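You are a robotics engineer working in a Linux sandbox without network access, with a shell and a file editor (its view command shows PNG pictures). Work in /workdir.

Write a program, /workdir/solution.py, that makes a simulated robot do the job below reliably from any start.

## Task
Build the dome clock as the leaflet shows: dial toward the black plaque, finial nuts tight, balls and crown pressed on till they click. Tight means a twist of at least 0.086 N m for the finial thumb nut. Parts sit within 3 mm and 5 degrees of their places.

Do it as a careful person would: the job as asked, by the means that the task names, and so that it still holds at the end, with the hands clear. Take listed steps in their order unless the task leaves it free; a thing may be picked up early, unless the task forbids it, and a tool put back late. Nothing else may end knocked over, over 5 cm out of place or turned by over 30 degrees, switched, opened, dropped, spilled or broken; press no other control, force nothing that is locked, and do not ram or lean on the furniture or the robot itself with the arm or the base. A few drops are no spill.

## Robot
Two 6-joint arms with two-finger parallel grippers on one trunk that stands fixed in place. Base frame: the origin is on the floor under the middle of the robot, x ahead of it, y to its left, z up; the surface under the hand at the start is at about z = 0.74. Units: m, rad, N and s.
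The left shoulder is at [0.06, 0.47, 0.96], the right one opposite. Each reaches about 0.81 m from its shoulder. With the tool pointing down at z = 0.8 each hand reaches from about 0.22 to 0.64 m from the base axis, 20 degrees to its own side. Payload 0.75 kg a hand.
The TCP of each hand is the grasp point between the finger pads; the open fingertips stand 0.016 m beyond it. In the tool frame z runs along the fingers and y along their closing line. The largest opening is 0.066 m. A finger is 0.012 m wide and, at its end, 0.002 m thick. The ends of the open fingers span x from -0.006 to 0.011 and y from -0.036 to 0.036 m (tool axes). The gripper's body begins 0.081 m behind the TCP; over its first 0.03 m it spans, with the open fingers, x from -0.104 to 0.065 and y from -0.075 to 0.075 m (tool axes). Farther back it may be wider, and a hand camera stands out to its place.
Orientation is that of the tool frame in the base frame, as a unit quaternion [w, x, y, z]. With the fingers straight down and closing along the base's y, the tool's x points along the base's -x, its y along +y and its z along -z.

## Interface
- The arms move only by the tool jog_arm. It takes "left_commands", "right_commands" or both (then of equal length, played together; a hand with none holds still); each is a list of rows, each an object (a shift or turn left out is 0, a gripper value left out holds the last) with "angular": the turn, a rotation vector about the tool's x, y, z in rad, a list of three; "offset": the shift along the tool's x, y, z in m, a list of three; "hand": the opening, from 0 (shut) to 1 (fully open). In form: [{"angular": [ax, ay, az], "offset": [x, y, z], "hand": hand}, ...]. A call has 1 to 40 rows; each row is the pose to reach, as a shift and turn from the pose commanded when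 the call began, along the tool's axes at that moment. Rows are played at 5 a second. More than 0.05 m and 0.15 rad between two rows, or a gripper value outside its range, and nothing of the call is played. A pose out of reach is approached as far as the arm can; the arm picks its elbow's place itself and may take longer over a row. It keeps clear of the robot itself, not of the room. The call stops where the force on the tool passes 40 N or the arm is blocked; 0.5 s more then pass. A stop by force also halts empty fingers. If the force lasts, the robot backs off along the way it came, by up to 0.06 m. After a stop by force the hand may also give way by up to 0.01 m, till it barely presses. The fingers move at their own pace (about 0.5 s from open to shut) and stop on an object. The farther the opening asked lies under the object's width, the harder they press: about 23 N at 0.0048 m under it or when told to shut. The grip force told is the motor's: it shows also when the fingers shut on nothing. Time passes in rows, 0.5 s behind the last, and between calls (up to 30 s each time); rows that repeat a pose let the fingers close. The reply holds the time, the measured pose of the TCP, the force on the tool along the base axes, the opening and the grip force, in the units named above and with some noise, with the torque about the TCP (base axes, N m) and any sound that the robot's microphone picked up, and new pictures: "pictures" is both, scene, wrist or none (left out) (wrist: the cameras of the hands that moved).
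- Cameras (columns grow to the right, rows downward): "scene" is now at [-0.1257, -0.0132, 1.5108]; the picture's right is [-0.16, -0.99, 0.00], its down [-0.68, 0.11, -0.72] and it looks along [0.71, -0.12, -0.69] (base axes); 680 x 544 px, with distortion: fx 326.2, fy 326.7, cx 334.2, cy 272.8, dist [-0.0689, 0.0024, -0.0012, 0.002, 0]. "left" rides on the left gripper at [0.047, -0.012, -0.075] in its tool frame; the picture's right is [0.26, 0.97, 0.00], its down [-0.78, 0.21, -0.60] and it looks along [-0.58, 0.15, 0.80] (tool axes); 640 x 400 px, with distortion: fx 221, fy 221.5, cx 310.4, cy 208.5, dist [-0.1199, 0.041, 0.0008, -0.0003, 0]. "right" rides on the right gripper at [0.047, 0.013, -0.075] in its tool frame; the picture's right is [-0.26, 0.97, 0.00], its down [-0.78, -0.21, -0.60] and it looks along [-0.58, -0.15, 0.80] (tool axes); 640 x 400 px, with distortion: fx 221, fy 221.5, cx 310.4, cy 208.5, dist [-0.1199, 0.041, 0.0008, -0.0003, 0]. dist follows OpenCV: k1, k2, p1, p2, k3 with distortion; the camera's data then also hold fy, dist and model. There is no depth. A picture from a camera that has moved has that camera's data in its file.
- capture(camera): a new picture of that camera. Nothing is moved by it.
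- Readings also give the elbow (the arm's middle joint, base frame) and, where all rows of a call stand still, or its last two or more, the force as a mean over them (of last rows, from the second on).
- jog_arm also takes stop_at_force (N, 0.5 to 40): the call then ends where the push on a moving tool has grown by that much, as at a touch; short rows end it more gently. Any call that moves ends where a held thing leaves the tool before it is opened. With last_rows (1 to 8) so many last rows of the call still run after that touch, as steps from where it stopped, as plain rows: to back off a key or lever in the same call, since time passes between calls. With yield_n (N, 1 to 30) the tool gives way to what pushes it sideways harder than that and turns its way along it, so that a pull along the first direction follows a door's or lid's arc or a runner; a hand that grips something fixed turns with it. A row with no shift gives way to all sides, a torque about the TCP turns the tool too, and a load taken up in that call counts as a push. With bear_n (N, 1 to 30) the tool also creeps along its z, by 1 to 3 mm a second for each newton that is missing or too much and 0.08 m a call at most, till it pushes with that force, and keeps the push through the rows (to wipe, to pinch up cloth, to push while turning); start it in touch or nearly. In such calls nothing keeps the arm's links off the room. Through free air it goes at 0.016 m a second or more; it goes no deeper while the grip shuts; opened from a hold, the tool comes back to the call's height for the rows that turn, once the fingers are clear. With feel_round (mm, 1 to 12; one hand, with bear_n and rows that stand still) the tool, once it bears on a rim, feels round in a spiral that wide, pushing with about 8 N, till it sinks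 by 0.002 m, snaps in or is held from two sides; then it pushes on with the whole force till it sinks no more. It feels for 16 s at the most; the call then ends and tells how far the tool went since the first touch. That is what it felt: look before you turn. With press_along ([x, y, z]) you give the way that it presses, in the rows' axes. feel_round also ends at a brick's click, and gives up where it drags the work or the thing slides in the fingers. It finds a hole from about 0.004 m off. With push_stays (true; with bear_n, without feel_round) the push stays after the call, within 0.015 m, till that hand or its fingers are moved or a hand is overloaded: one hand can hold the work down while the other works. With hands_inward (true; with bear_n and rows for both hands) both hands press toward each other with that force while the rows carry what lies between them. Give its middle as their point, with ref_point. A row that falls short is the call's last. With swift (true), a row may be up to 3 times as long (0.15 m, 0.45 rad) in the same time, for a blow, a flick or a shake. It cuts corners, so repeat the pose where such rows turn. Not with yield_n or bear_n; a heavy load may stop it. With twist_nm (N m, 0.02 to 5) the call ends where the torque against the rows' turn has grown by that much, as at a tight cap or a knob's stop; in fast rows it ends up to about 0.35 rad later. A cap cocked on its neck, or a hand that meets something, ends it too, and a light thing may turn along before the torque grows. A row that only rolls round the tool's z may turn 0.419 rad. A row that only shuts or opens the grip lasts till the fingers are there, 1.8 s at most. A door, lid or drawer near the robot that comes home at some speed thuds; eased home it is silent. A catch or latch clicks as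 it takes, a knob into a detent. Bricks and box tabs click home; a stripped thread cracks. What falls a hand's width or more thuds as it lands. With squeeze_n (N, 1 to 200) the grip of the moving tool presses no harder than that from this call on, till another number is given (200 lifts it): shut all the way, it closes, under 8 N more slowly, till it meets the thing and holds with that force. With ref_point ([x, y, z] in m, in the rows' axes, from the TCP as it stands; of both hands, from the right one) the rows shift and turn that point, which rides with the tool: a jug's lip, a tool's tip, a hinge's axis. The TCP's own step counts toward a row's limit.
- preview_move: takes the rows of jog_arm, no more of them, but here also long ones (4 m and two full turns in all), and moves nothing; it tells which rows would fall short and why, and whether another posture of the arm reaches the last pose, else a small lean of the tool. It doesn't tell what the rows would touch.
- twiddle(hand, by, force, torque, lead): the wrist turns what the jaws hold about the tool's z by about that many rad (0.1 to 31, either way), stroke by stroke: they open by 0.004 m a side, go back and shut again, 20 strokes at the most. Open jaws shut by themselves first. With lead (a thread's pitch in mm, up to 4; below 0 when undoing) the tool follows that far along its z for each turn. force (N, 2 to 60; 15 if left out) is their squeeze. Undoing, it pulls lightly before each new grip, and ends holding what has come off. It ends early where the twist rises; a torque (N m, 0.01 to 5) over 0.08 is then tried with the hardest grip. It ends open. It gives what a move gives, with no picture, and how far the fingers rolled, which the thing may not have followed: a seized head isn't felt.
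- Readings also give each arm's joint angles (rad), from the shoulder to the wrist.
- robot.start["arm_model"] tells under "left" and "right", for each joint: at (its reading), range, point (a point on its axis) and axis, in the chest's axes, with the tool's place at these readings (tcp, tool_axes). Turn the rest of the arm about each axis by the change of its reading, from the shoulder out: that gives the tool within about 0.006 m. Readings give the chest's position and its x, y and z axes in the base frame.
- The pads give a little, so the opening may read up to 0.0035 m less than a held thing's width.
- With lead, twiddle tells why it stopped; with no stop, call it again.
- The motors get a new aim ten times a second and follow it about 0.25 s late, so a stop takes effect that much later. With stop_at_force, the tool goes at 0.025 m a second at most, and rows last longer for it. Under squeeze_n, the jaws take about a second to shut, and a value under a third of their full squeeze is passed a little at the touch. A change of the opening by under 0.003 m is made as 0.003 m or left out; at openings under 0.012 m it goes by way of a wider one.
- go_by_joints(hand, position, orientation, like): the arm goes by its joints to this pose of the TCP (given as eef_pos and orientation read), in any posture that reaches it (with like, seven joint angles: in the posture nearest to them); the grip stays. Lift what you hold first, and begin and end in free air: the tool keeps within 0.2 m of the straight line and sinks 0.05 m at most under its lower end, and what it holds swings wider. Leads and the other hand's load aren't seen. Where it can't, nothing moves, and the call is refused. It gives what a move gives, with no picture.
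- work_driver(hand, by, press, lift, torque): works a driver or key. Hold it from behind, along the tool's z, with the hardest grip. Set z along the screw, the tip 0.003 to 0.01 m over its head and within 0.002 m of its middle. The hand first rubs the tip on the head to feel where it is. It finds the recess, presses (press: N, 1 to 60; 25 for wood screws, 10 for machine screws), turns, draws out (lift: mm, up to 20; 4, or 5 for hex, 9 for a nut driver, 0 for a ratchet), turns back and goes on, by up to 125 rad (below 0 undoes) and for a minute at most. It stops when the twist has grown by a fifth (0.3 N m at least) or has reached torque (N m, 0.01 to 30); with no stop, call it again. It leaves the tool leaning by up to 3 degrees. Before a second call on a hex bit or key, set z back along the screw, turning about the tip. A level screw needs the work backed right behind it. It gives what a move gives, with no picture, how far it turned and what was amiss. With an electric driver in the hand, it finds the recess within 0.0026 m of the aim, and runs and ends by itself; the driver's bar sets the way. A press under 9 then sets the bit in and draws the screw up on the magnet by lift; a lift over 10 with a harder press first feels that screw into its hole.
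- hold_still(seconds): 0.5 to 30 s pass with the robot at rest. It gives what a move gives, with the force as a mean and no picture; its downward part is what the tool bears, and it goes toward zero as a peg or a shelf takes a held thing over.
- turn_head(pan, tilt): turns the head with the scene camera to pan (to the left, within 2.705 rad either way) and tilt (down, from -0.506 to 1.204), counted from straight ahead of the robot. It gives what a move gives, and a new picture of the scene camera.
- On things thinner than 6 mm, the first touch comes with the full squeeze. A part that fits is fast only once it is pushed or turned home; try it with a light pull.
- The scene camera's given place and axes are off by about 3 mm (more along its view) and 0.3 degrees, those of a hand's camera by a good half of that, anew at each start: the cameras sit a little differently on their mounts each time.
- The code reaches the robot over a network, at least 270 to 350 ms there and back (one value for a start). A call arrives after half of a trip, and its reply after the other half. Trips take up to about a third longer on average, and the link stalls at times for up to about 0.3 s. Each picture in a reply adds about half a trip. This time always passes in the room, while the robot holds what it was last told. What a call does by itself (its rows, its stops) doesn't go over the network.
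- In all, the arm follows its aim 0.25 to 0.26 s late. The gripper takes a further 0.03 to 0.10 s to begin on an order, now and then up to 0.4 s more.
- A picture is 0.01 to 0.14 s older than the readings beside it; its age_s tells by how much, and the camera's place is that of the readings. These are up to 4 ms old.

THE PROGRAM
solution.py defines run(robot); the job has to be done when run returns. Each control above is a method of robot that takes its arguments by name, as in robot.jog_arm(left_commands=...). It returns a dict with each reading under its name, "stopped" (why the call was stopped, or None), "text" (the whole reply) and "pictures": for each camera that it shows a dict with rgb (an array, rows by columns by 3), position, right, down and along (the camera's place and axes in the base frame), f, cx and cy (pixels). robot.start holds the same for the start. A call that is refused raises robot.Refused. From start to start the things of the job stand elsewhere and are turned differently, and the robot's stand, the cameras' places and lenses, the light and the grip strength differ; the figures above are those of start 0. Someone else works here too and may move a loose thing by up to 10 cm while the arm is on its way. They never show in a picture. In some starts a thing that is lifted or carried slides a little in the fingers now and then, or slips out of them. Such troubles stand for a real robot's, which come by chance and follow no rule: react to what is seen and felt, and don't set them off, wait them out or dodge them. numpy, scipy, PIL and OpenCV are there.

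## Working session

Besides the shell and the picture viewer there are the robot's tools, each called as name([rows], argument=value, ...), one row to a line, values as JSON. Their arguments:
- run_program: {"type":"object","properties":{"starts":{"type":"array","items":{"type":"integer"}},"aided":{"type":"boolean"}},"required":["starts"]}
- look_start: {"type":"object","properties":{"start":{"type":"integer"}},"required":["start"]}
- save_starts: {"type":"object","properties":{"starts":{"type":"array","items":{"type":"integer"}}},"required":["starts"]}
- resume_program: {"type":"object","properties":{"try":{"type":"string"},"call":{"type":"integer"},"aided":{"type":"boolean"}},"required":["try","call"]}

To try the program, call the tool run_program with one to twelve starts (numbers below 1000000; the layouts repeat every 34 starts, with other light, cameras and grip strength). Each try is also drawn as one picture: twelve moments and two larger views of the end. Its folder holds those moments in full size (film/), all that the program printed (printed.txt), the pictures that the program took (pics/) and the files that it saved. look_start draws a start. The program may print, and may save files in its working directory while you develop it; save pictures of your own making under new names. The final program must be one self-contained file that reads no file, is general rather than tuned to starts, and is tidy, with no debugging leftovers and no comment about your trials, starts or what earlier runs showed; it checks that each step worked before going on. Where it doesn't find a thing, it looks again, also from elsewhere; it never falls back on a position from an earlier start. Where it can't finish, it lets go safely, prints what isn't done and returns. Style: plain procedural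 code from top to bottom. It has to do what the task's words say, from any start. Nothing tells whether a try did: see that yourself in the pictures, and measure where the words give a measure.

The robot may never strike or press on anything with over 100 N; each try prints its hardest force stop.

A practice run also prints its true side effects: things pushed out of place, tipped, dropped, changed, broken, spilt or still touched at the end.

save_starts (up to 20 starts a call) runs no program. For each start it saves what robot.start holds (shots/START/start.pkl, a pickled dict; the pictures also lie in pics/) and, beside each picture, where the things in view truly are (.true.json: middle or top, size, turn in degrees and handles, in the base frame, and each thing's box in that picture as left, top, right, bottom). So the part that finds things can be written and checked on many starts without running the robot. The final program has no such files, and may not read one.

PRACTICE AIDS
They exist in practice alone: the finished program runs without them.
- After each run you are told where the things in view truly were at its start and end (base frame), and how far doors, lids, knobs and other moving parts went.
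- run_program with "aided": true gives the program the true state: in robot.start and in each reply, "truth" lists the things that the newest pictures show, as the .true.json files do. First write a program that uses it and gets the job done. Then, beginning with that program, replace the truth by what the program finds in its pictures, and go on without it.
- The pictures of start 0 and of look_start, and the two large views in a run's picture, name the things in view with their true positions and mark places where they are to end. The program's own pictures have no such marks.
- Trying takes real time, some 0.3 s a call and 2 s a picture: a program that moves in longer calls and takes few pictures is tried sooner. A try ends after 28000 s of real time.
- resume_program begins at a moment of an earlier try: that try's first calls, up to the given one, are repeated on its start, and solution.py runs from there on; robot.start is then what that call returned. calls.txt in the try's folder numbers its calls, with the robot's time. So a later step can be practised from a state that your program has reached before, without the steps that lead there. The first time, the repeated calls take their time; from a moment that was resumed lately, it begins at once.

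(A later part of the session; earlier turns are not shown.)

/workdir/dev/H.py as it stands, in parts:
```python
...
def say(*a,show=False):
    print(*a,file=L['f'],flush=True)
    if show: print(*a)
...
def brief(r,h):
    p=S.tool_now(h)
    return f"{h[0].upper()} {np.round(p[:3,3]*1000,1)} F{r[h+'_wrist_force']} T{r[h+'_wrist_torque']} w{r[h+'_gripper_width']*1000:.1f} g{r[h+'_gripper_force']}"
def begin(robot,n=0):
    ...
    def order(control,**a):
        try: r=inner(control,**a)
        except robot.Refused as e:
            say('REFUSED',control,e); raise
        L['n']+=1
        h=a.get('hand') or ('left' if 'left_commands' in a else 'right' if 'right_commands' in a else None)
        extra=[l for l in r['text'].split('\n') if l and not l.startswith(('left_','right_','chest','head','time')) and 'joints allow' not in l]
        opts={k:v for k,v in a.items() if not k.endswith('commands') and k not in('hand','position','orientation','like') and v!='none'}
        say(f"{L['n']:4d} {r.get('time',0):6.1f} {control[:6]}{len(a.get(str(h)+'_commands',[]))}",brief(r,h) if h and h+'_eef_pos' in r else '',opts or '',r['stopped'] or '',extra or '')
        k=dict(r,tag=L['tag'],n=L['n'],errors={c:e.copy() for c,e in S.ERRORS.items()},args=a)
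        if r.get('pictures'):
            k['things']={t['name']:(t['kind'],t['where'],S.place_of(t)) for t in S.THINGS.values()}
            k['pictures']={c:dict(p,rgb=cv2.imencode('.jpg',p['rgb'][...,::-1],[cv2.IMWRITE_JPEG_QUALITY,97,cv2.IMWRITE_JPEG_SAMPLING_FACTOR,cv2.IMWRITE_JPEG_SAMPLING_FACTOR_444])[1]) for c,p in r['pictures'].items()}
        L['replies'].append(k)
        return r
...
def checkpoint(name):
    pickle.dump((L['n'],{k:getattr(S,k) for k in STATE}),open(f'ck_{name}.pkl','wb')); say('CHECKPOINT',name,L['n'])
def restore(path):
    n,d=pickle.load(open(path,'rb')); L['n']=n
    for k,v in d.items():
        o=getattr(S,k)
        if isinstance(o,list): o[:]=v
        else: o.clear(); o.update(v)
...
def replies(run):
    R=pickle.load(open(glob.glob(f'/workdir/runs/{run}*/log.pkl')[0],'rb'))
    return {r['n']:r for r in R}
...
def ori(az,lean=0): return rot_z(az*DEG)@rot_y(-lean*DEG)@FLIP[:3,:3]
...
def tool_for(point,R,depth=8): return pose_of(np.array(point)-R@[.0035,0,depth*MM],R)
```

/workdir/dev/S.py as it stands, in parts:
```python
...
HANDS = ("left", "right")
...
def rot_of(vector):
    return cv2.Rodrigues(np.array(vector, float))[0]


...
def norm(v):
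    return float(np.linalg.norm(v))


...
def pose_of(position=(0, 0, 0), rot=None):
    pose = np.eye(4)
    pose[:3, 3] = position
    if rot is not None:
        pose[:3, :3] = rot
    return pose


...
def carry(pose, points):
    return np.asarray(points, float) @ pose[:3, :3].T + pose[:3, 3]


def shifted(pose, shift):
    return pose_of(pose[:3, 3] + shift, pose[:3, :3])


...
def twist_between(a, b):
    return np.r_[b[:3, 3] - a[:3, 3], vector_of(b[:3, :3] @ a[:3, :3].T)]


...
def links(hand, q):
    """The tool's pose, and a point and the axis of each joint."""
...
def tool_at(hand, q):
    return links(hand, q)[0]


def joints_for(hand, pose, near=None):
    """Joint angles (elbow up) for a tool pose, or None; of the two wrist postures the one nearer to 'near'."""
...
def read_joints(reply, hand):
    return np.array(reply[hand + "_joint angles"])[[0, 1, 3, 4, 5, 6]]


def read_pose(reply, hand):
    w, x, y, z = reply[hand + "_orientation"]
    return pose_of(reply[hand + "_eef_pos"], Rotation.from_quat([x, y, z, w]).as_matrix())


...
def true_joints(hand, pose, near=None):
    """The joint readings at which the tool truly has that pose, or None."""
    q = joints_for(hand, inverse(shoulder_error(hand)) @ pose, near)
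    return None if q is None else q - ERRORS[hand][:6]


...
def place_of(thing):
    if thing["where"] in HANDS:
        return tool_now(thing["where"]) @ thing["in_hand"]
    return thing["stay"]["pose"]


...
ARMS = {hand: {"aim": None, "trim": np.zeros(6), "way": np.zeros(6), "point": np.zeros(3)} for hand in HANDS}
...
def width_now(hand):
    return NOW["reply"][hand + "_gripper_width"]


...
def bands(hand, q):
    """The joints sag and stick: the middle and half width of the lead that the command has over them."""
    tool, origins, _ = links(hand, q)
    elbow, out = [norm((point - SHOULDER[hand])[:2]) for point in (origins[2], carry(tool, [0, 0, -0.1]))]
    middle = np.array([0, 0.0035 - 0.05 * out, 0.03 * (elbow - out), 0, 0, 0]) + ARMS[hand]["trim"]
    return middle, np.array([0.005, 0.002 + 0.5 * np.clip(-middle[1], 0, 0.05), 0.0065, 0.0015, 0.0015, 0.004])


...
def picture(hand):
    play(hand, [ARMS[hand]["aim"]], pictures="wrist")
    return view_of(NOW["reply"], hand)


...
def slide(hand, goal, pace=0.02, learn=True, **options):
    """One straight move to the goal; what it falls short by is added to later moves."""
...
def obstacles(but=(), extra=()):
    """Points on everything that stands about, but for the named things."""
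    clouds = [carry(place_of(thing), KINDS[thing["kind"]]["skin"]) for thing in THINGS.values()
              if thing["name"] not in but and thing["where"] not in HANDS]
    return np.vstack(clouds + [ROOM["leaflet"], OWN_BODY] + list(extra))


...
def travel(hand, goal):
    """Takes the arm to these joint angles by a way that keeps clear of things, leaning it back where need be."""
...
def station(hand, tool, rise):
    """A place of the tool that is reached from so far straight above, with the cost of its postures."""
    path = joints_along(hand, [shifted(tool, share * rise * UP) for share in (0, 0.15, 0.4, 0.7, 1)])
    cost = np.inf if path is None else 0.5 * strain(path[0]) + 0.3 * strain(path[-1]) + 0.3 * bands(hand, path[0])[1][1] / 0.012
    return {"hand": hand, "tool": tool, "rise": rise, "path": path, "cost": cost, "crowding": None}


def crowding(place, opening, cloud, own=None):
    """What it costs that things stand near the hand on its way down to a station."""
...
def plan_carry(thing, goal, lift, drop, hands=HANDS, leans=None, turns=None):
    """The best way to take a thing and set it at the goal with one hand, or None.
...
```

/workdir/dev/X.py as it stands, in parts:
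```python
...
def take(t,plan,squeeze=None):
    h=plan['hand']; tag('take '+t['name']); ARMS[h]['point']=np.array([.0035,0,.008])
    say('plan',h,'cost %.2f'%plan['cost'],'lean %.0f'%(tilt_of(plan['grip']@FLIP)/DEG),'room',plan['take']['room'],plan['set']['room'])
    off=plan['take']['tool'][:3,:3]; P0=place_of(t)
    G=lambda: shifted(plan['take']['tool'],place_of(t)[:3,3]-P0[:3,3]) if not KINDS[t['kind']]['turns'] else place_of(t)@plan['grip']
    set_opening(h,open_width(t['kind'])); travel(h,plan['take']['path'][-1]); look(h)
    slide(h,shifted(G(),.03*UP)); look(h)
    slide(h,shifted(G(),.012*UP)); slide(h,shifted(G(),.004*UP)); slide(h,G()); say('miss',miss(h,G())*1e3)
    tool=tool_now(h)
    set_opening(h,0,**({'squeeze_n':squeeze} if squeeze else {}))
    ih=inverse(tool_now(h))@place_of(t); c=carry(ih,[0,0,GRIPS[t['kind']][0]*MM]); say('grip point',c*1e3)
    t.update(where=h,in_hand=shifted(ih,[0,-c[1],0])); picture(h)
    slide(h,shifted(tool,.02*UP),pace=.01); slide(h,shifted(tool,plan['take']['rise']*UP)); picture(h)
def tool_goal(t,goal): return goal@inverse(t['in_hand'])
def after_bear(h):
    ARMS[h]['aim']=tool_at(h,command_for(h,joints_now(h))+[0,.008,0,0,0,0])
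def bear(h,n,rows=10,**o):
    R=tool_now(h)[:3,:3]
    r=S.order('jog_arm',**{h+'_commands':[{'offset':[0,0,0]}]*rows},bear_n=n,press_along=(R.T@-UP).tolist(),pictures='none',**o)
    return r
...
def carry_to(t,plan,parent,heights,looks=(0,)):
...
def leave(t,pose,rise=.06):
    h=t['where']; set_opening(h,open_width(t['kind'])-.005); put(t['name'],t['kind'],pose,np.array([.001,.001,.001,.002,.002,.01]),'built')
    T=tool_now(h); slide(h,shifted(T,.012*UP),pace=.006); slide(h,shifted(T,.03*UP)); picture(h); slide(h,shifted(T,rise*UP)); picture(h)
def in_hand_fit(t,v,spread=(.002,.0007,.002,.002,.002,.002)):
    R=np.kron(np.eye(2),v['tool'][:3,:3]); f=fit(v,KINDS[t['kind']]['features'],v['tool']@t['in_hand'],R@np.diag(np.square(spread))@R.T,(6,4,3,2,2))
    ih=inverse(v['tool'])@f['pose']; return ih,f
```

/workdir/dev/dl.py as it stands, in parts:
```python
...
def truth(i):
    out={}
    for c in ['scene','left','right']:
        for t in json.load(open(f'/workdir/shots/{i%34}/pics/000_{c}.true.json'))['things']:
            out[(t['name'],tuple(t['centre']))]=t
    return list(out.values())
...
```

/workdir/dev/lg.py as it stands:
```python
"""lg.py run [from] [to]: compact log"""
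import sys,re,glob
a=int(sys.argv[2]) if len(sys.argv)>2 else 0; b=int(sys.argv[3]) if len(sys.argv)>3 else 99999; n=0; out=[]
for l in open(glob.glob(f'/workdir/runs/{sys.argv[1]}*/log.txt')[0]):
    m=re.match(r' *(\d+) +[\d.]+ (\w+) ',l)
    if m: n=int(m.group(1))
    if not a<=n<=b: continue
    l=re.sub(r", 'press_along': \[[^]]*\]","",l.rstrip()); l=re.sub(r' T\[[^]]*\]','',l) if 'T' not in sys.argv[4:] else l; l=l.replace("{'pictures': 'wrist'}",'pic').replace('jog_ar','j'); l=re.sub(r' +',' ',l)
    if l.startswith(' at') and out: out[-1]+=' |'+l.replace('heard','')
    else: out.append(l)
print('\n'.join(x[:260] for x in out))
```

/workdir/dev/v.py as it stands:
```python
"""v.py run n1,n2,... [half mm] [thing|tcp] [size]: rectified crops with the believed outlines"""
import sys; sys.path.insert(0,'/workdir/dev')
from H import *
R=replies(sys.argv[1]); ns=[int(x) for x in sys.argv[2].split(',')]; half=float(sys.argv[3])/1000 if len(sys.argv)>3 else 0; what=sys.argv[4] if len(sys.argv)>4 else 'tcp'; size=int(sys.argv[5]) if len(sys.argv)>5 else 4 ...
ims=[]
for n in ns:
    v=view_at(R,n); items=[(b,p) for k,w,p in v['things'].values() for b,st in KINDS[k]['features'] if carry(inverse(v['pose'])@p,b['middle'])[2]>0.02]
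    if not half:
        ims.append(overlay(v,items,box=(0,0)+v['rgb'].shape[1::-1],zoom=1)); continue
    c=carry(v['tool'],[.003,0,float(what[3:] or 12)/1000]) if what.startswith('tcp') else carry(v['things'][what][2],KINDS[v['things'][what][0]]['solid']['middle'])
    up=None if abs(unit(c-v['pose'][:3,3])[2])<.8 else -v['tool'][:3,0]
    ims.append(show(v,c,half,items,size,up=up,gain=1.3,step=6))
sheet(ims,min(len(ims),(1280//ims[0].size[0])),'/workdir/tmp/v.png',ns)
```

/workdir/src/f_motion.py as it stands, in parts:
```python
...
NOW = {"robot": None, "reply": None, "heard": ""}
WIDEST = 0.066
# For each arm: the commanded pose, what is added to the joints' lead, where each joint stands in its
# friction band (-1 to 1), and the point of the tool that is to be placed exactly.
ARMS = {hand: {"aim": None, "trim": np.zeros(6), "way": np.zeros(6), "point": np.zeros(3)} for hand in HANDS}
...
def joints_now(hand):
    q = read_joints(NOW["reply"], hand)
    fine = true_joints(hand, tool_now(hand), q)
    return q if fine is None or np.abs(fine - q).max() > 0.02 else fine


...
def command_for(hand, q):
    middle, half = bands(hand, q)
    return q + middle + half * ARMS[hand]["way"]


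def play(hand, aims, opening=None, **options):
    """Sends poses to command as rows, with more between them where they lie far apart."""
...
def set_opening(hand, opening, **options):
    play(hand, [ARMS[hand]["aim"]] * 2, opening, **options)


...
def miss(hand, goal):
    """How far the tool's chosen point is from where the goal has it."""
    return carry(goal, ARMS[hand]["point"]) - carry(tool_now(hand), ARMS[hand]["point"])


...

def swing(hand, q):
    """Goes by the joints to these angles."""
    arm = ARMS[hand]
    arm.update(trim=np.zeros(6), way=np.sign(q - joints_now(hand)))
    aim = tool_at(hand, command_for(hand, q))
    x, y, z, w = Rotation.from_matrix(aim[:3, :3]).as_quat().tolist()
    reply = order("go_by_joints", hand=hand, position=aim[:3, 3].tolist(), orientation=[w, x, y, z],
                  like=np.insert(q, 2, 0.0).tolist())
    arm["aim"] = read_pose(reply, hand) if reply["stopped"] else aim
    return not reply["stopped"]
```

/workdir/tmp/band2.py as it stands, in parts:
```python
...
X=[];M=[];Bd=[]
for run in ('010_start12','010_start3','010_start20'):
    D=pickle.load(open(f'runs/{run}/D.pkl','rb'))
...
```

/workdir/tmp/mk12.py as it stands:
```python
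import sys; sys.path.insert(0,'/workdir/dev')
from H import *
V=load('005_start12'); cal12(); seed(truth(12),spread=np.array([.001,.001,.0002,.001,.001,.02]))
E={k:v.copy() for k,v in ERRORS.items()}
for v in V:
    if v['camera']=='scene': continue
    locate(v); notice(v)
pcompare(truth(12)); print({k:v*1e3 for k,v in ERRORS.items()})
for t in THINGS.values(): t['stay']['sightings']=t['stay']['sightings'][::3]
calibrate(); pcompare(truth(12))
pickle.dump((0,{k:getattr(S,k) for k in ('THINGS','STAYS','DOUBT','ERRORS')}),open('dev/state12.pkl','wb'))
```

```bash
cd /workdir
sed -e "s/005_start12/005_start46/; s/cal12(); //; s/state12/state46/; s/\[.001,.001,.0002/[.0007,.0007,.0002/" tmp/mk12.py > tmp/mk46.py && python3 tmp/mk46.py | tail -2 | cut -c1-700; python3 -c "
import sys; sys.path.insert(0,'dev')
from dl import *
for i in range(34):
    for t in truth(i):
        if t['tilt'] not in (0,90) or (t['tilt']==90 and t['name'] not in('finial thumb nut','clock crown')) or (t['tilt']==0 and t['name'] in('finial thumb nut','clock crown')): print(i,{k:v for k,v in t.items() if k!='box'})
"
cat > solution.py <<'EOF'
import sys; sys.path.insert(0,'/workdir/dev')
from X import *
@guarded
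def run(robot):
    restore('/workdir/dev/state46.pkl')
    b=THINGS['base']; t=THINGS['pendulum']
    plan=plan_carry(t,place_of(b)@pose_of([0,0,.0275]),.07,.06,['left']); h=plan['hand']
    take(t,plan); g,at,rel=carry_to(t,plan,b,[.07,.04,.022,.016,.012],(0,1))
    for dz in (.008,.004,0,-.002): slide(h,g(dz),learn=False); at()
    leave(t,place_of(b)@rel); checkpoint('pend')
    for k,(off,lean,mode) in enumerate([(0,0,'plain'),(.0015,0,'feel'),(.0028,0,'feel'),(0,30,'plain')]):
        t=THINGS['ball%d'%k]; a=(45+90*k)*DEG
        plan=plan_carry(t,place_of(b)@pose_of([.025*np.cos(a),.025*np.sin(a),.0448]),.07,.07,['left'],leans=[lean] if lean else [0,15,-15])
        take(t,plan); g,at,rel=carry_to(t,plan,b,[.08,.045,.025,.016],(0,1)); o=off*place_of(b)[:2,:2]@[np.cos(a),np.sin(a)]
        for dz in (.012,.009): slide(h,g(dz,o)); at()
        picture(h)
        if mode=='plain':
            for dz in (.007,.005,.003,.001,-.001,-.003,-.006,-.009,-.012): slide(h,g(dz),learn=False); at()
        else:
            bear(h,10,feel_round=4); at(); picture(h); bear(h,20); at(); after_bear(h)
        picture(h); leave(t,place_of(b)@rel,.07); checkpoint('ball%d'%k)
EOF
python3 - <<'EOF'
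s=open('/workdir/dev/X.py').read()
s=s.replace("slide(h,shifted(tool,plan['take']['rise']*UP)); picture(h)","""slide(h,shifted(tool,plan['take']['rise']*UP))
    ih,f=in_hand_fit(t,picture(h),(.001,.0007,.001,.01,.02,.01) if t['kind']!='ball' else (.001,.0007,.0007,.002,.002,.002)); say('in hand',twist_between(t['in_hand'],ih)*1e3,'share %.2f'%f['share'])
    if f['share']>.5: t['in_hand']=ih
    if width_now(h)<.002: raise RuntimeError('lost')""")
open('/workdir/dev/X.py','w').write(s)
EOF
```

```text
{'left': array([  7.73,   2.61,   1.61, -25.98, -20.06,  21.79,  -3.43,  -1.08,   1.46,   1.6 ,  -0.98,  -0.04,   0.67,  -1.92,  -0.15,  -2.87,  -0.17]), 'right': array([  2.29, -16.51,   1.43,  -1.4 , -31.36,  61.85,  -5.39,  -1.14,   0.52,  -2.78,  14.06,   0.22,   1.39,   0.13,   1.07,  -1.07,   0.26]), 'scene': array([0., 0., 0., 0., 0., 0.])}
base 0.1,-0.3,0.8 -0.3° n18; pendulum -0.0,0.1,-0.2 0.7° n15; pillar0 0.2,0.6,-0.1 0.0° n10; pillar1 -0.2,0.1,0.0 0.0° n9; platform -0.1,0.1,-0.2 0.4° n15; movement 0.4,-1.0,-0.2 -0.1° n10; dome -0.1,0.1,-0.1 0.0° n2; ball0 -0.4,0.3,0.1 0.0° n8; ball1 0.4,0.1,-0.2 0.0° n11; ball2 0.5,0.7,0.0 0.0° n6; ball3 0.3,0.3,0.0 0.0° n11; nut0 -0.2,-0.2,-0.1 0.1° n8; nut1 -0.7,-0.0,-0.0 0.0° n9; crown 0.2,-1.0,-0.1 0.4° n8; board -0.0,0.5,0.1 0.3° n18; block 0.2,-0.3,0.1 0.2° n3
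4 {'name': 'pendulum ball', 'centre': [0.567, 0.042, 0.75], 'size': [0.021, 0.021, 0.019], 'yaw': -104.0, 'tilt': 124, 'foot_top_z': [0.734, 0.765]}
25 {'name': 'pendulum ball', 'centre': [0.546, 0.099, 0.75], 'size': [0.021, 0.021, 0.019], 'yaw': 0.0, 'tilt': 71, 'foot_top_z': [0.737, 0.763]}
```

run_program(starts=[46])

```text
start 46: the program ran to its end; ended at 301 s after 178 calls; force stops 0; side effects: none; picture: runs/016_start46/film.png
truly, at the start (base frame, m): clock base middle [0.392, 0.031, 0.796], turned 172.0 degrees; pendulum middle [0.521, 0.209, 0.772], turned 101.0 degrees; clock pillar middle [0.387, 0.372, 0.783], turned -98.0 degrees; clock pillar middle [0.38, 0.317, 0.783], turned -98.0 degrees; clock platform middle [0.44, 0.33, 0.766], turned -98.0 degrees; clock movement middle [0.478, -0.171, 0.776], turned 145.0 degrees; glass dome middle [0.633, -0.269, 0.851], turned -78.0 degrees; pendulum ball middle [0.43, 0.474, 0.749], turned 40.0 degrees; pendulum ball middle [0.258, 0.04, 0.749], turned -6.0 degrees; pendulum ball middle [0.346, 0.463, 0.749], turned 121.0 degrees; pendulum ball middle [0.566, 0.276, 0.749], turned -46.0 degrees; finial thumb nut middle [0.537, -0.074, 0.748], turned 97.0 degrees; finial thumb nut middle [0.493, -0.102, 0.748], turned 136.0 degrees; clock crown middle [0.237, -0.023, 0.748], turned 57.0 degrees; crown block middle [0.31, -0.24, 0.749], turned -90.0 degrees; clock parts board middle [0.376, 0.288, 0.751], turned -98.0 degrees
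truly, at the end (base frame, m): clock base middle [0.392, 0.031, 0.796], turned 172.0 degrees; pendulum middle [0.391, 0.028, 0.8], turned 38.0 degrees; clock pillar middle [0.387, 0.372, 0.783], turned -98.0 degrees; clock pillar middle [0.38, 0.317, 0.783], turned -98.0 degrees; clock platform middle [0.44, 0.33, 0.766], turned -98.0 degrees; clock movement middle [0.478, -0.171, 0.776], turned 145.0 degrees; glass dome middle [0.633, -0.269, 0.851], turned -78.0 degrees; pendulum ball middle [0.366, 0.031, 0.796], turned 75.0 degrees; pendulum ball middle [0.388, 0.003, 0.796], turned -9.0 degrees; pendulum ball middle [0.538, 0.119, 0.75], turned 18.0 degrees; pendulum ball middle [0.378, 0.05, 0.777], turned -144.0 degrees; finial thumb nut middle [0.537, -0.074, 0.748], turned 97.0 degrees; finial thumb nut middle [0.493, -0.102, 0.748], turned 136.0 degrees; clock crown middle [0.237, -0.023, 0.748], turned 57.0 degrees; clock parts board middle [0.376, 0.288, 0.751], turned -98.0 degrees; crown block middle [0.31, -0.24, 0.749], turned -90.0 degrees
```

```bash
cd /workdir && python3 dev/lg.py 016 | grep -e "|" -e "## t" -e ^plan -e ^miss -e "^in hand" -e Err -e sound -e click -e stopped
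```

```text
## take pendulum
plan left cost 0.88 lean 0 room 0.012 0.012
miss [ 0.3 0.36 -0.28]
in hand [ -0.51 0.68 -0.04 -2.6 -16.2 3.33] share 0.83
 23 35.3 j2 L [394.6 26.7 837.3] F[0.1, -0.6, 0.5] w10.6 g27.9 | at [0.9 0.2 8.1] tilt 0.1 
 24 36.7 j2 L [394.4 26.6 833.6] F[1.0, -1.0, 0.7] w10.6 g28.4 | at [0.6 0.1 4.4] tilt 0.1 
 25 38.0 j2 L [394.4 26.5 829.3] F[-0.3, -0.9, 1.2] w10.6 g28.5 | at [ 0.6 -0. 0.1] tilt 0.1 
 26 39.3 j2 L [394.4 26.5 828.9] F[2.0, -2.0, 7.0] w10.6 g28.1 | at [ 0.6 -0. -0.3] tilt 0.1 
## take ball0
plan left cost 1.63 lean 15 room 0.012 0.004909867770425034
miss [-0.88 0.05 -0.66]
in hand [-0.73 0.32 -0.26 0.02 0.02 0.03] share 0.86
 52 82.1 j2 L [377.9 19.1 813.2] F[-0.3, -1.4, 0.5] w19.8 g28.0 | at [-1.3 1.9 10.3] tilt 0.4 
 53 83.4 j2 L [379.3 17.3 812.9] F[-0.2, -0.3, 0.2] w19.8 g28.1 | at [ 0.2 -0. 10. ] tilt 0.2 
 55 86.2 j2 L [379.3 17.5 811.3] F[0.6, -1.0, 1.1] w19.8 g28.0 | at [0.2 0.2 8.4] tilt 0.2 
 56 87.5 j2 L [379.4 17.9 808.7] F[0.9, -1.3, 0.6] w19.8 g28.1 | at [0.3 0.6 5.8] tilt 0.2 
 57 88.9 j2 L [378.9 18.2 806.1] F[-2.0, 1.7, 1.3] w19.8 g28.1 | at [-0.2 0.8 3.2] tilt 0.2 
 58 90.2 j2 L [379.6 16.5 805.1] F[-2.0, 0.5, 1.4] w19.8 g27.7 | at [ 0.5 -0.8 2.2] tilt 0.1 
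 59 91.6 j2 L [379.2 16. 804.5] F[0.6, -2.0, 3.0] w19.8 g28.2 | at [ 0.1 -1.5 1.6] tilt 0.2 
 60 93.0 j2 L [378.6 15.6 803.2] F[0.5, -2.8, 5.8] w19.8 g27.9 | at [-0.5 -1.9 0.3] tilt 0.3 
 61 94.4 j2 L [378.5 15.6 803.1] F[-6.1, 2.8, 6.0] w19.8 g28.1 | at [-0.6 -1.9 0.2] tilt 0.4 
 62 95.7 j2 L [378.5 14.6 802.9] F[-2.0, 0.8, 8.1] w19.8 g27.9 | at [-0.6 -2.9 0. ] tilt 0.6 
 63 97.1 j2 L [378.9 14.1 802.6] F[-1.7, 1.5, 11.8] w19.8 g28.4 | at [-0.2 -3.5 -0.3] tilt 0.7 
## take ball1
plan left cost 1.41 lean 15 room 0.008638663321967778 0.004902330575549821
miss [ 0.97 -0.84 0.73]
in hand [ 0.26 0.27 -0.18 0.01 0.01 0.02] share 0.95
 92 147.8 j2 L [402.3 13.4 812.6] F[-3.1, 3.6, 0.7] w19.1 g28.2 | at [ 0.7 -0.9 10.7] tilt 0.1 
 93 149.2 j2 L [402.7 13. 810.1] F[-2.5, 4.5, 0.0] w19.1 g27.9 | at [ 1.1 -1.3 8.2] tilt 0.2 
 95 156.5 j10 L [403.1 12.2 799.5] F[-1.0, 0.3, 3.5] w19.1 g28.1 {'bear_n': 10, 'feel_round': 4} stopped in row 10 (left hand): it sank and bears again, or is held from two sides; the commanded pose is now the measured one ['the left tool went since the first 
 97 160.8 j10 L [407.7 6.8 787.3] F[-3.9, 7.4, 17.0] w15.8 g27.7 {'bear_n': 20} | at [ 7. -8.4 -14. ] tilt 4.8 
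## take ball2
plan left cost 1.88 lean 15 room 0.012 0.004438994752989825
miss [-0.52 -0.03 -0.09]
in hand [-0.06 0.23 -0.03 0.01 0.01 0. ] share 0.96
 128 215.5 j2 L [413.6 44.5 816.5] F[-2.3, 3.1, 0.0] w19.5 g28.4 | at [ 2.2 1.1 12. ] tilt 0.4 
 129 216.9 j2 L [414.1 44.9 813. ] F[1.4, -1.7, 1.8] w19.5 g27.8 | at [2.7 1.5 8.5] tilt 0.5 
 131 226.5 j10 L [418.1 46.5 803.3] F[2.0, -1.4, 2.4] w19.1 g27.9 {'bear_n': 10, 'feel_round': 4} stopped in row 10 (left hand): it sank and bears again, or is held from two sides; the commanded pose is now the measured one ['the left tool went since the first
 133 230.8 j10 L [423. 40.3 799.2] F[-5.2, 5.9, 19.0] w19.1 g28.1 {'bear_n': 20} | at [12.1 -4.1 -5.4] tilt 3.6 
## take ball3
plan left cost 2.01 lean 30 room 0.012 0.0057286294873053634
miss [ 0.38 -1.04 -0.31]
in hand [-0.59 0.1 -0.14 0.01 0. -0.01] share 0.95
 160 274.7 j2 L [376.2 52.6 815.9] F[-0.5, 0.0, 1.5] w19.8 g28.3 | at [-0.7 1.1 10.4] tilt 0.6 
 161 276.0 j2 L [375.7 53.8 812.9] F[0.6, -0.7, 1.4] w19.8 g28.1 | at [-1.1 2.1 7.4] tilt 0.1 
 163 278.7 j2 L [377. 53.4 812.3] F[-3.7, 3.3, -0.1] w19.8 g28.4 | at [0.1 1.8 6.8] tilt 0.4 
 164 280.0 j2 L [378.4 51.9 812.1] F[-1.4, 0.7, 1.0] w19.8 g28.3 | at [1.7 0.1 6.6] tilt 0.1 
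 165 281.4 j2 L [377.8 52. 809. ] F[0.1, 1.7, -0.3] w19.8 g28.4 | at [1.1 0.3 3.5] tilt 0.1 
 166 282.7 j2 L [377.4 52. 807.3] F[0.1, -0.4, 1.0] w19.8 g28.0 | at [0.6 0.3 1.8] tilt 0.1 
 167 284.2 j2 L [377. 52.3 805.4] F[1.0, -0.3, 1.9] w19.8 g28.3 | at [ 0.3 0.6 -0.1] tilt 0.2 
 168 285.6 j2 L [376.8 52.3 804. ] F[0.3, 1.0, 3.3] w19.8 g27.7 | at [ 0.1 0.6 -1.5] tilt 0.2 
 169 286.9 j2 L [376.8 52.3 803.1] F[-1.7, 3.8, 6.3] w19.8 g28.0 | at [ 0.1 0.6 -2.4] tilt 0.1 
 170 288.2 j2 L [377.3 52. 802.8] F[-4.1, 7.9, 9.8] w19.8 g27.8 | at [ 0.5 0.1 -2.6] tilt 0.4 
 171 289.6 j2 L [377.8 51.3 802.8] F[-5.0, 8.3, 14.3] w19.5 g27.9 | at [ 1.2 -0.6 -2.6] tilt 0.7 
```

```bash
cd /workdir && grep -n -i -e click -e sound -e microph -e "went since" runs/016_start46/log.txt | cut -c1-20,150-520; python3 dev/v.py 016 54,64,69,94,96,98,103,130,132,137,162,177 42 tcp22 320
```

```text
144:  95  156.5 jog_, 0.003909615902131751, 0.9674368953026647], 'feel_round': 4} stopped in row 10 (left hand): it sank and bears again, or is held from two sides; the commanded pose is now the measured one ['the left tool went since the first touch: [-0.0014, 0.0021, -0.007]', 'stopped in row 10 (left hand): it sank and bears again, or is held from two sides; the commanded pose is now t
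195: 131  226.5 jog_-0.009642524277401952, 0.9660287983175658], 'feel_round': 4} stopped in row 10 (left hand): it sank and bears again, or is held from two sides; the commanded pose is now the measured one ['the left tool went since the first touch: [0.0019, 0.0025, -0.0067]', 'stopped in row 10 (left hand): it sank and bears again, or is held from two sides; the commanded pose is now thTraceback (most recent call last):
  File "/workdir/dev/v.py", line 7, in <module>
    v=view_at(R,n); items=[(b,p) for k,w,p in v['things'].values() for b,st in KINDS[k]['features'] if carry(inverse(v['pose'])@p,b['middle'])[2]>0.02]
  File "/workdir/dev/H.py", line 59, in view_at
    r=R[n]; cam=cam or list(r['pictures'])[0]; p=r['pictures'][cam]
                       ~~~~~~~~~~~~~~~~~~~^^^
IndexError: list index out of range
```

View /workdir/tmp/v.png

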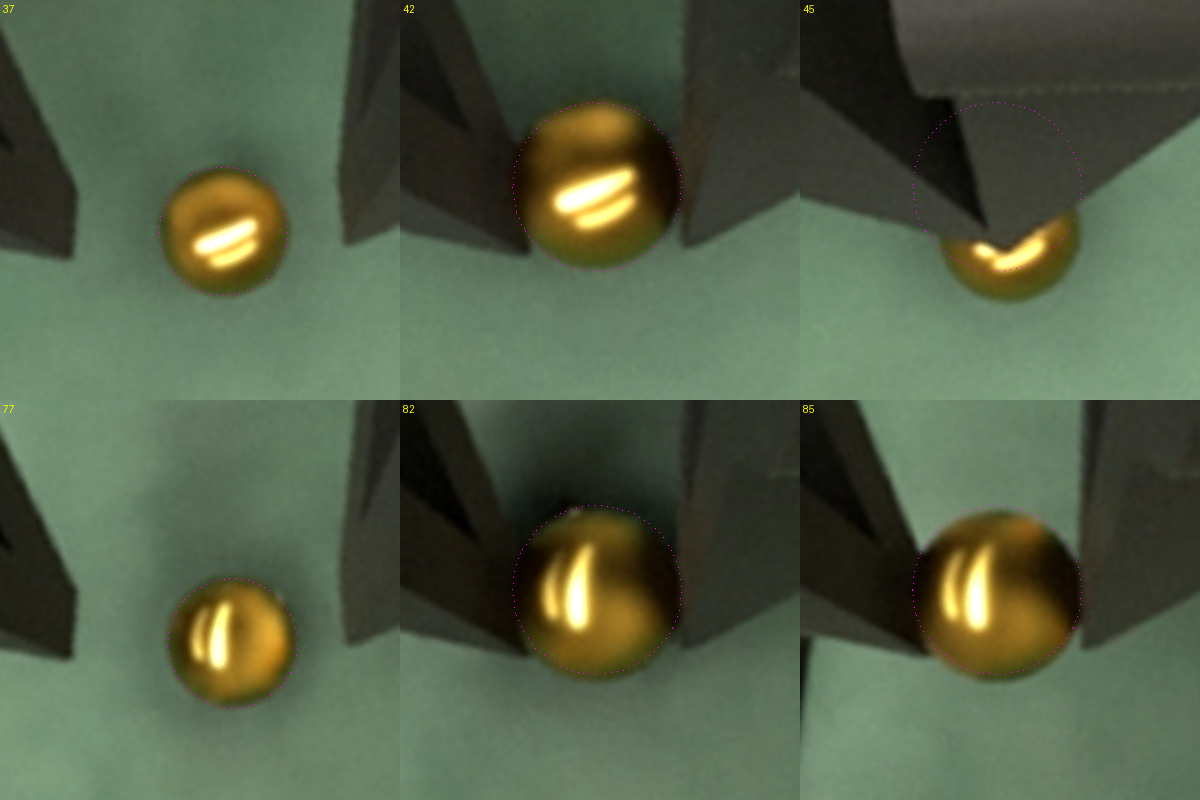

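```bash
cd /workdir && sed -i "s/^ims=\[\]/ims=[]; ns=[next(m for m in sorted(R) if m>=n and R[m].get('pictures')) for n in ns]/" dev/v.py && python3 dev/v.py 016 54,64,68,94,96,98,103,130,132,137,162,177 42 tcp22 320 && python3 -c "
import sys; sys.path.insert(0,'dev')
from H import *
R=replies('016'); K=set()
for n,r in R.items(): K|=set(r)
print(K-set(R[1]))"
```

```text
{'arm_model', 'things', 'the left tool went since the first touch', 'stopped in row 10 (left hand)'}
```

View /workdir/tmp/v.png

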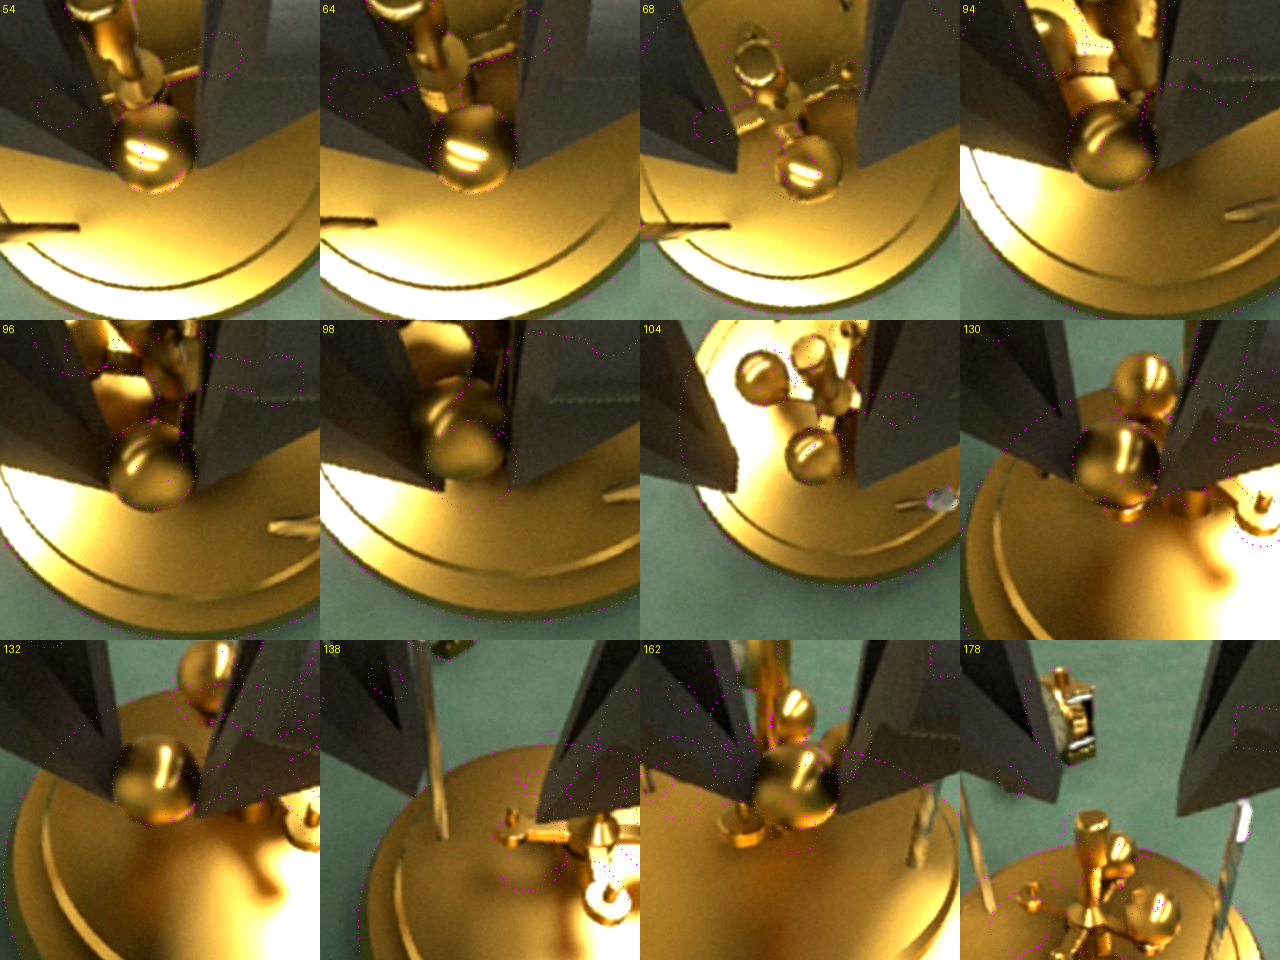

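```bash
cd /workdir
cat > tmp/stiff.py <<'EOF'
import sys; sys.path.insert(0,'dev')
from H import *
rows=[]
for run in ('009','010_start12','010_start3','012','013','016'):
    R=replies(run); aim={h:read_pose(R[0],h) for h in HANDS}; ok={h:True for h in HANDS}; prev=None
    for n in sorted(R)[1:]:
        r=R[n]; a=r['args']
        if 'orientation' in a:
            h=a['hand']; w,x,y,z=a['orientation']; aim[h]=pose_of(a['position'],Rotation.from_quat([x,y,z,w]).as_matrix()); ok[h]=True; prev=None
        elif any(k.endswith('commands') for k in a):
            h='left' if 'left_commands' in a else 'right'; c=a[h+'_commands'][-1]; aim[h]=aim[h]@pose_of(c['offset'],rot_of(c.get('angular',[0,0,0])))
        else: continue
        if r['stopped'] or 'bear_n' in a: ok[h]=False
        if not ok[h]: continue
        q=read_joints(r,h); q=joints_for(h,read_pose(r,h),q); c=joints_for(h,aim[h],q)
        tool,o,ax=links(h,q); tau=(np.cross(ax,tool[:3,3]-o)@np.array(r[h+'_wrist_force'])+ax@np.array(r[h+'_wrist_torque']))
        ARMS[h]['trim']*=0; m,_=bands(h,q)
        if abs(q[4])>.5: rows.append((run,c-q-m,-tau))
for run in sorted({r[0] for r in rows})+['0']:
    E=np.array([r[1] for r in rows if r[0].startswith(run)]); T=np.array([r[2] for r in rows if r[0].startswith(run)]); E=E-E.mean(0); T=T-T.mean(0)
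    print(run,len(E),'K',(T*T).sum(0)/(E*T).sum(0),'corr',(E*T).sum(0)/np.sqrt((E*E).sum(0)*(T*T).sum(0)),'sd tau',T.std(0))
EOF
python3 tmp/stiff.py
```

```text
009 31 K [168.91 196.84 311.9   89.16 558.15  10.57] corr [0.37 0.61 0.4  0.64 0.21 0.8 ] sd tau [0.32 2.68 1.68 0.15 1.11 0.05]
010_start12 183 K [ 90.13  89.14 157.14 201.29 764.3   13.36] corr [0.49 0.57 0.83 0.18 0.16 0.66] sd tau [0.25 0.49 0.88 0.12 0.5  0.05]
010_start3 215 K [ 157.77   94.44  169.09  585.41 1056.6    11.22] corr [0.37 0.57 0.74 0.04 0.12 0.64] sd tau [0.26 0.61 0.93 0.09 0.56 0.05]
012 31 K [  87.32  266.49  152.98  247.2  -313.89   10.44] corr [ 0.55  0.45  0.73  0.19 -0.37  0.65] sd tau [0.26 1.09 0.96 0.11 0.53 0.04]
013 83 K [102.99 172.97 219.99  79.06 697.66  16.5 ] corr [0.75 0.71 0.65 0.76 0.18 0.69] sd tau [0.61 1.84 1.14 0.27 0.62 0.05]
016 156 K [ 146.03  152.91  185.18  288.77 2189.24   10.99] corr [0.49 0.68 0.68 0.12 0.05 0.47] sd tau [0.36 1.41 0.93 0.16 0.5  0.04]
0 699 K [113.46 151.84 182.88 134.65 950.7   12.41] corr [0.55 0.62 0.69 0.29 0.13 0.61] sd tau [0.35 1.22 1.   0.15 0.58 0.05]
```

```bash
cd /workdir && cat > tmp/stiff2.py <<'EOF'
exec(open('tmp/stiff.py').read().split('for run in sorted')[0].replace("rows.append((run,c-q-m,-tau))","rows.append((run,c-q-m,-tau,n,r[h+'_wrist_force'],r[h+'_wrist_torque']))"))
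np.set_printoptions(precision=1)
for r in rows:
    if (r[0]=='016' and (57<=r[3]<=64 or 166<=r[3]<=172)) or (r[0]=='009' and 20<r[3]<28) or (r[0]=='010_start12' and 3<r[3]<17): print(r[0][:3],r[3],'lead',r[1]*1e3,'tau',np.round(r[2],2).tolist(),r[4],r[5])
EOF
python3 tmp/stiff2.py
```

```text
009 21 lead [  4.9 -73.7 -22.2   3.8   5.7   4.9] tau [0.11, -6.99, -1.34, 0.08, 2.23, 0.03] [5.8, -7.2, -16.0] [-0.08, -0.03, -0.03]
009 22 lead [  4.7 -74.2 -19.4   3.8   3.5   4.7] tau [-0.43, -6.33, -0.57, -0.1, 2.63, 0.04] [6.3, -9.5, -15.4] [-0.06, -0.04, -0.04]
009 24 lead [ -5.   -3.4 -19.1   2.4   0.3  -7. ] tau [-0.02, -6.58, -5.12, 0.05, -2.11, -0.02] [-8.0, 8.1, -8.8] [-0.06, -0.04, 0.02]
009 25 lead [ -4.8  -4.  -18.1   2.5  -0.2  -6.9] tau [0.11, -6.41, -4.93, 0.08, -2.01, -0.06] [-7.4, 7.7, -8.6] [-0.03, -0.02, 0.06]
009 26 lead [-4.  -4.5 -1.1 -0.9 -3.2 -4.3] tau [-0.12, -4.41, -2.48, -0.05, -0.29, -0.05] [-1.4, 1.0, -7.1] [-0.01, 0.03, 0.05]
009 27 lead [  6.4   4.7   3.1   5.5 -21.2   7.6] tau [0.51, 4.31, 2.08, 0.15, -0.26, 0.06] [1.2, 0.2, 7.8] [0.22, 0.24, -0.07]
010 4 lead [-6.5 -9.6 -9.7  2.   1.   5. ] tau [-0.04, -0.73, -0.14, 0.1, 0.2, 0.07] [1.0, 0.2, -2.1] [0.05, 0.01, -0.07]
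010 5 lead [-6.4 -9.7 -9.5  1.6 -0.6  3.2] tau [0.05, -0.92, -0.71, 0.12, -0.09, 0.05] [-0.5, 0.2, -2.2] [0.04, 0.0, -0.05]
010 6 lead [ 6.  10.1  2.3 -2.7  1.3  2.5] tau [-0.33, 0.4, 0.04, -0.18, -0.14, -0.07] [-0.5, -1.1, 1.3] [0.03, 0.02, 0.07]
010 7 lead [ 9.7 13.9  1.  -6.2  4.9  4.1] tau [0.15, 0.7, 0.7, 0.03, 0.13, -0.03] [1.0, 0.4, 1.6] [-0.01, 0.06, 0.03]
010 8 lead [ 7.5 11.3  4.  -0.6  1.6 -0.7] tau [-0.23, 0.5, 0.45, -0.12, 0.07, -0.02] [0.6, -0.6, 1.2] [-0.02, 0.03, 0.02]
010 9 lead [-3.5  1.  -5.3  0.2  1.8  6.6] tau [-0.38, -0.26, -0.27, -0.08, -0.01, 0.05] [-0.4, -0.9, -0.7] [0.04, -0.07, -0.05]
010 10 lead [-4.2 -9.4 -7.  -0.7  0.7  8.5] tau [0.35, -0.93, -0.88, 0.17, -0.18, -0.0] [-1.2, 0.8, -2.1] [0.04, -0.02, 0.0]
010 11 lead [ -9.8 -13.6  -3.5   6.4  -6.2   0.6] tau [-0.13, -0.73, -0.4, 0.05, 0.06, 0.09] [0.0, -0.1, -2.0] [0.02, -0.04, -0.09]
010 12 lead [ -6.6 -10.6  -6.3   3.2  -1.1   5.3] tau [-0.36, -1.09, -0.7, -0.06, -0.03, 0.06] [-0.1, -0.8, -2.7] [0.03, 0.02, -0.06]
010 13 lead [ -4.4 -13.1  -5.3   1.3  -4.5   5.9] tau [0.09, -0.93, -0.42, 0.09, 0.1, 0.01] [0.4, 0.3, -2.5] [0.05, 0.01, -0.01]
010 14 lead [-6.6 -8.2 -6.1  1.8 -0.1  3.4] tau [-0.09, -0.71, -0.35, 0.01, 0.09, 0.04] [0.2, -0.1, -2.0] [0.01, -0.05, -0.04]
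010 15 lead [-6.4 -7.9 -5.3  1.8 -1.1  1.7] tau [-0.42, -0.5, -0.73, -0.12, -0.23, 0.01] [-1.3, -1.2, -1.0] [0.05, -0.05, -0.01]
010 16 lead [-5.  -8.  -4.3 -0.6 -1.8  4.6] tau [-0.2, -1.05, -0.69, -0.03, -0.0, 0.05] [-0.2, -0.4, -2.7] [0.0, -0.04, -0.05]
016 57 lead [ -2.5  19.9 -10.4   3.7   9.8  -7.3] tau [-0.33, 0.32, -0.36, -0.09, -0.54, -0.03] [-2.0, 1.7, 1.3] [0.02, -0.02, 0.03]
016 58 lead [-0.9 12.7 -4.8 -1.   0.3  0.2] tau [-0.76, 0.42, -0.18, -0.25, -0.47, -0.01] [-2.0, 0.5, 1.4] [0.08, 0.05, -0.02]
016 59 lead [-1.7 15.8  5.8 -2.2  0.7 -3.2] tau [-0.37, 1.89, 1.27, -0.32, 0.25, -0.02] [0.6, -2.0, 3.0] [0.06, 0.01, 0.0]
016 60 lead [-6.5 18.7  2.4 -3.3  2.7 -1.6] tau [-0.65, 3.56, 2.22, -0.61, 0.33, -0.02] [0.5, -2.8, 5.8] [0.02, 0.0, 0.02]
016 61 lead [-7.4 21.9  5.7 -4.5 -5.1 -0.8] tau [-1.86, 2.32, -0.1, -0.74, -1.42, -0.01] [-6.1, 2.8, 6.0] [0.04, 0.02, 0.0]
016 62 lead [-8.7 27.2  5.3 -4.9 -4.9 -4.1] tau [-0.63, 4.05, 1.54, -0.59, -0.68, -0.05] [-2.0, 0.8, 8.1] [0.1, 0.08, 0.02]
016 63 lead [-8.4 29.9  9.4 -5.4 -9.8 -5. ] tau [-0.27, 6.04, 2.44, -0.64, -0.83, -0.06] [-1.7, 1.5, 11.8] [0.11, 0.08, 0.02]
016 64 lead [-8.6 30.5  8.2 -4.9 -6.4 -4.8] tau [-0.05, 5.54, 2.41, -0.54, -0.58, -0.07] [-0.8, 0.9, 10.6] [0.11, 0.08, 0.03]
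016 166 lead [ 3.7 12.2  7.3  4.1 -0.9 -7.8] tau [-0.11, 0.53, 0.39, -0.07, 0.02, -0.0] [0.1, -0.4, 1.0] [0.03, 0.04, -0.02]
016 167 lead [ 2.6 14.5  3.7  4.1  3.5 -7.4] tau [0.3, 1.05, 0.84, -0.1, 0.19, -0.02] [1.0, -0.3, 1.9] [0.04, 0.07, -0.02]
016 168 lead [ 3.4 15.8  3.   0.3  1.5 -2.7] tau [0.45, 1.53, 0.71, -0.07, 0.05, -0.04] [0.3, 1.0, 3.3] [0.08, 0.07, 0.01]
016 169 lead [  2.5  20.2   0.7  14.   -3.7 -18.6] tau [0.51, 2.6, 0.39, 0.03, -0.3, 0.0] [-1.7, 3.8, 6.3] [0.1, 0.0, 0.0]
016 170 lead [  5.6  24.5  -2.2   3.1 -10.1  -1.8] tau [0.89, 3.72, -0.24, 0.16, -0.72, -0.02] [-4.1, 7.9, 9.8] [0.15, -0.07, 0.07]
016 171 lead [  5.6  30.3   3.9   2.7 -10.3   1.8] tau [0.62, 5.85, 0.71, -0.05, -0.85, -0.03] [-5.0, 8.3, 14.3] [0.21, 0.0, 0.05]
016 172 lead [ 5.4 30.9  2.1 -0.  -6.9  2. ] tau [0.8, 6.74, 1.41, -0.09, -0.66, 0.01] [-4.3, 8.1, 15.8] [0.2, -0.01, 0.0]
```

```bash
cd /workdir && grep CHECK runs/016_start46/log.txt; python3 - <<'EOF'
s=open('/workdir/src/f_motion.py').read()
s=s.replace('''def swing(hand, q):''','''def press(hand, goal, force, **options):
    """Holds the tool's chosen point over the goal's, at the height it has, and pushes straight down with the force."""
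    arm = ARMS[hand]
    q = true_joints(hand, shifted(goal, -miss(hand, goal)[2] * UP), joints_now(hand))
    if q is None:
        raise RuntimeError("the %s arm can't press there" % hand)
    tool, origins, axes = links(hand, q)
    arm["way"] = np.array([0, 1.0, 0, 0, 0, 0])
    torque = np.cross(axes, carry(tool, arm["point"]) - origins) @ (-force * UP)
    return play(hand, [tool_at(hand, command_for(hand, q) + torque / STIFFNESS)] * 3, **options)


def swing(hand, q):''').replace('''WIDEST = 0.066
''','''WIDEST = 0.066
STIFFNESS = np.array([100.0, 300.0, 280.0, 100.0, 90.0, 10.0])
''')
open('/workdir/src/f_motion.py','w').write(s)
EOF
cat > solution.py <<'EOF'
import sys; sys.path.insert(0,'/workdir/dev')
from X import *
@guarded
def run(robot):
    restore('/workdir/runs/016_start46/ck_ball0.pkl'); h='left'
    t=THINGS['ball0']; v=picture(h)
    f=fit(v,[(KINDS['ball']['features'][0][0],'any')],shifted(place_of(t),.001*UP),np.array([.004,.004,.0005,.001,.001,.001]),(10,6,4,3,2)); say(f['share'],(f['pose'][:3,3]-place_of(t)[:3,3])*1e3)
    top=f['pose'][:3,3]+.0187*UP; set_opening(h,0)
    ARMS[h]['point']=np.array([.0045,0,.016]); best=None
    for a in range(0,360,15):
        s=station(h,tool_for(top,ori(a),16)@pose_of([-.001,0,0]),.06)
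        if s['cost']<9:
            c=s['cost']+crowding(s,0,obstacles(['ball0']))
            if best is None or c<best[0]: best=(c,s)
    s=best[1]; G=s['tool']; travel(h,s['path'][-1])
    for dz in (.03,.012,.005,.002): slide(h,shifted(G,dz*UP)); say('   at',miss(h,G)*-1e3)
    picture(h)
    for F in (3,3,6,9,12,15,18,21,24,27,30,33):
        ok=press(h,G,F); say('   at',miss(h,G)*-1e3,F,S.NOW['heard'])
        if F in(15,27): picture(h)
        if not ok or norm(miss(h,G))>.007: break
    picture(h); slide(h,shifted(G,.01*UP),learn=False); slide(h,shifted(G,.05*UP)); set_opening(h,.066); picture(h)
EOF
```

```text
CHECKPOINT pend 32
CHECKPOINT ball0 70
CHECKPOINT ball1 104
CHECKPOINT ball2 140
CHECKPOINT ball3 178
```

resume_program(try="016_start46", call=70)

```text
start 46: the program ran to its end; ended at 151 s after 27 calls; force stops 0; side effects: none; picture: runs/017_start46/film.png
truly, at the start (base frame, m): clock base middle [0.392, 0.031, 0.796], turned 172.0 degrees; pendulum middle [0.521, 0.209, 0.772], turned 101.0 degrees; clock pillar middle [0.387, 0.372, 0.783], turned -98.0 degrees; clock pillar middle [0.38, 0.317, 0.783], turned -98.0 degrees; clock platform middle [0.44, 0.33, 0.766], turned -98.0 degrees; clock movement middle [0.478, -0.171, 0.776], turned 145.0 degrees; glass dome middle [0.633, -0.269, 0.851], turned -78.0 degrees; pendulum ball middle [0.43, 0.474, 0.749], turned 40.0 degrees; pendulum ball middle [0.258, 0.04, 0.749], turned -6.0 degrees; pendulum ball middle [0.346, 0.463, 0.749], turned 121.0 degrees; pendulum ball middle [0.566, 0.276, 0.749], turned -46.0 degrees; finial thumb nut middle [0.537, -0.074, 0.748], turned 97.0 degrees; finial thumb nut middle [0.493, -0.102, 0.748], turned 136.0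 degrees; clock crown middle [0.237, -0.023, 0.748], turned 57.0 degrees; crown block middle [0.31, -0.24, 0.749], turned -90.0 degrees; clock parts board middle [0.376, 0.288, 0.751], turned -98.0 degrees
truly, at the end (base frame, m): clock base middle [0.392, 0.031, 0.796], turned 172.0 degrees; pendulum middle [0.39, 0.028, 0.8], turned 85.0 degrees; clock pillar middle [0.387, 0.372, 0.783], turned -98.0 degrees; clock pillar middle [0.38, 0.317, 0.783], turned -98.0 degrees; clock platform middle [0.44, 0.33, 0.766], turned -98.0 degrees; clock movement middle [0.478, -0.171, 0.776], turned 145.0 degrees; glass dome middle [0.633, -0.269, 0.851], turned -78.0 degrees; pendulum ball middle [0.372, 0.012, 0.794], turned 78.0 degrees; pendulum ball middle [0.258, 0.04, 0.749], turned -6.0 degrees; pendulum ball middle [0.346, 0.463, 0.749], turned 121.0 degrees; pendulum ball middle [0.566, 0.276, 0.749], turned -46.0 degrees; finial thumb nut middle [0.537, -0.074, 0.748], turned 97.0 degrees; finial thumb nut middle [0.493, -0.102, 0.748], turned 136.0 degrees; clock crown middle [0.237, -0.023, 0.748], turned 57.0 degrees; crown block middle [0.31, -0.24, 0.749], turned -90.0 degrees; clock parts board middle [0.376, 0.288, 0.751], turned -98.0 degrees
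```

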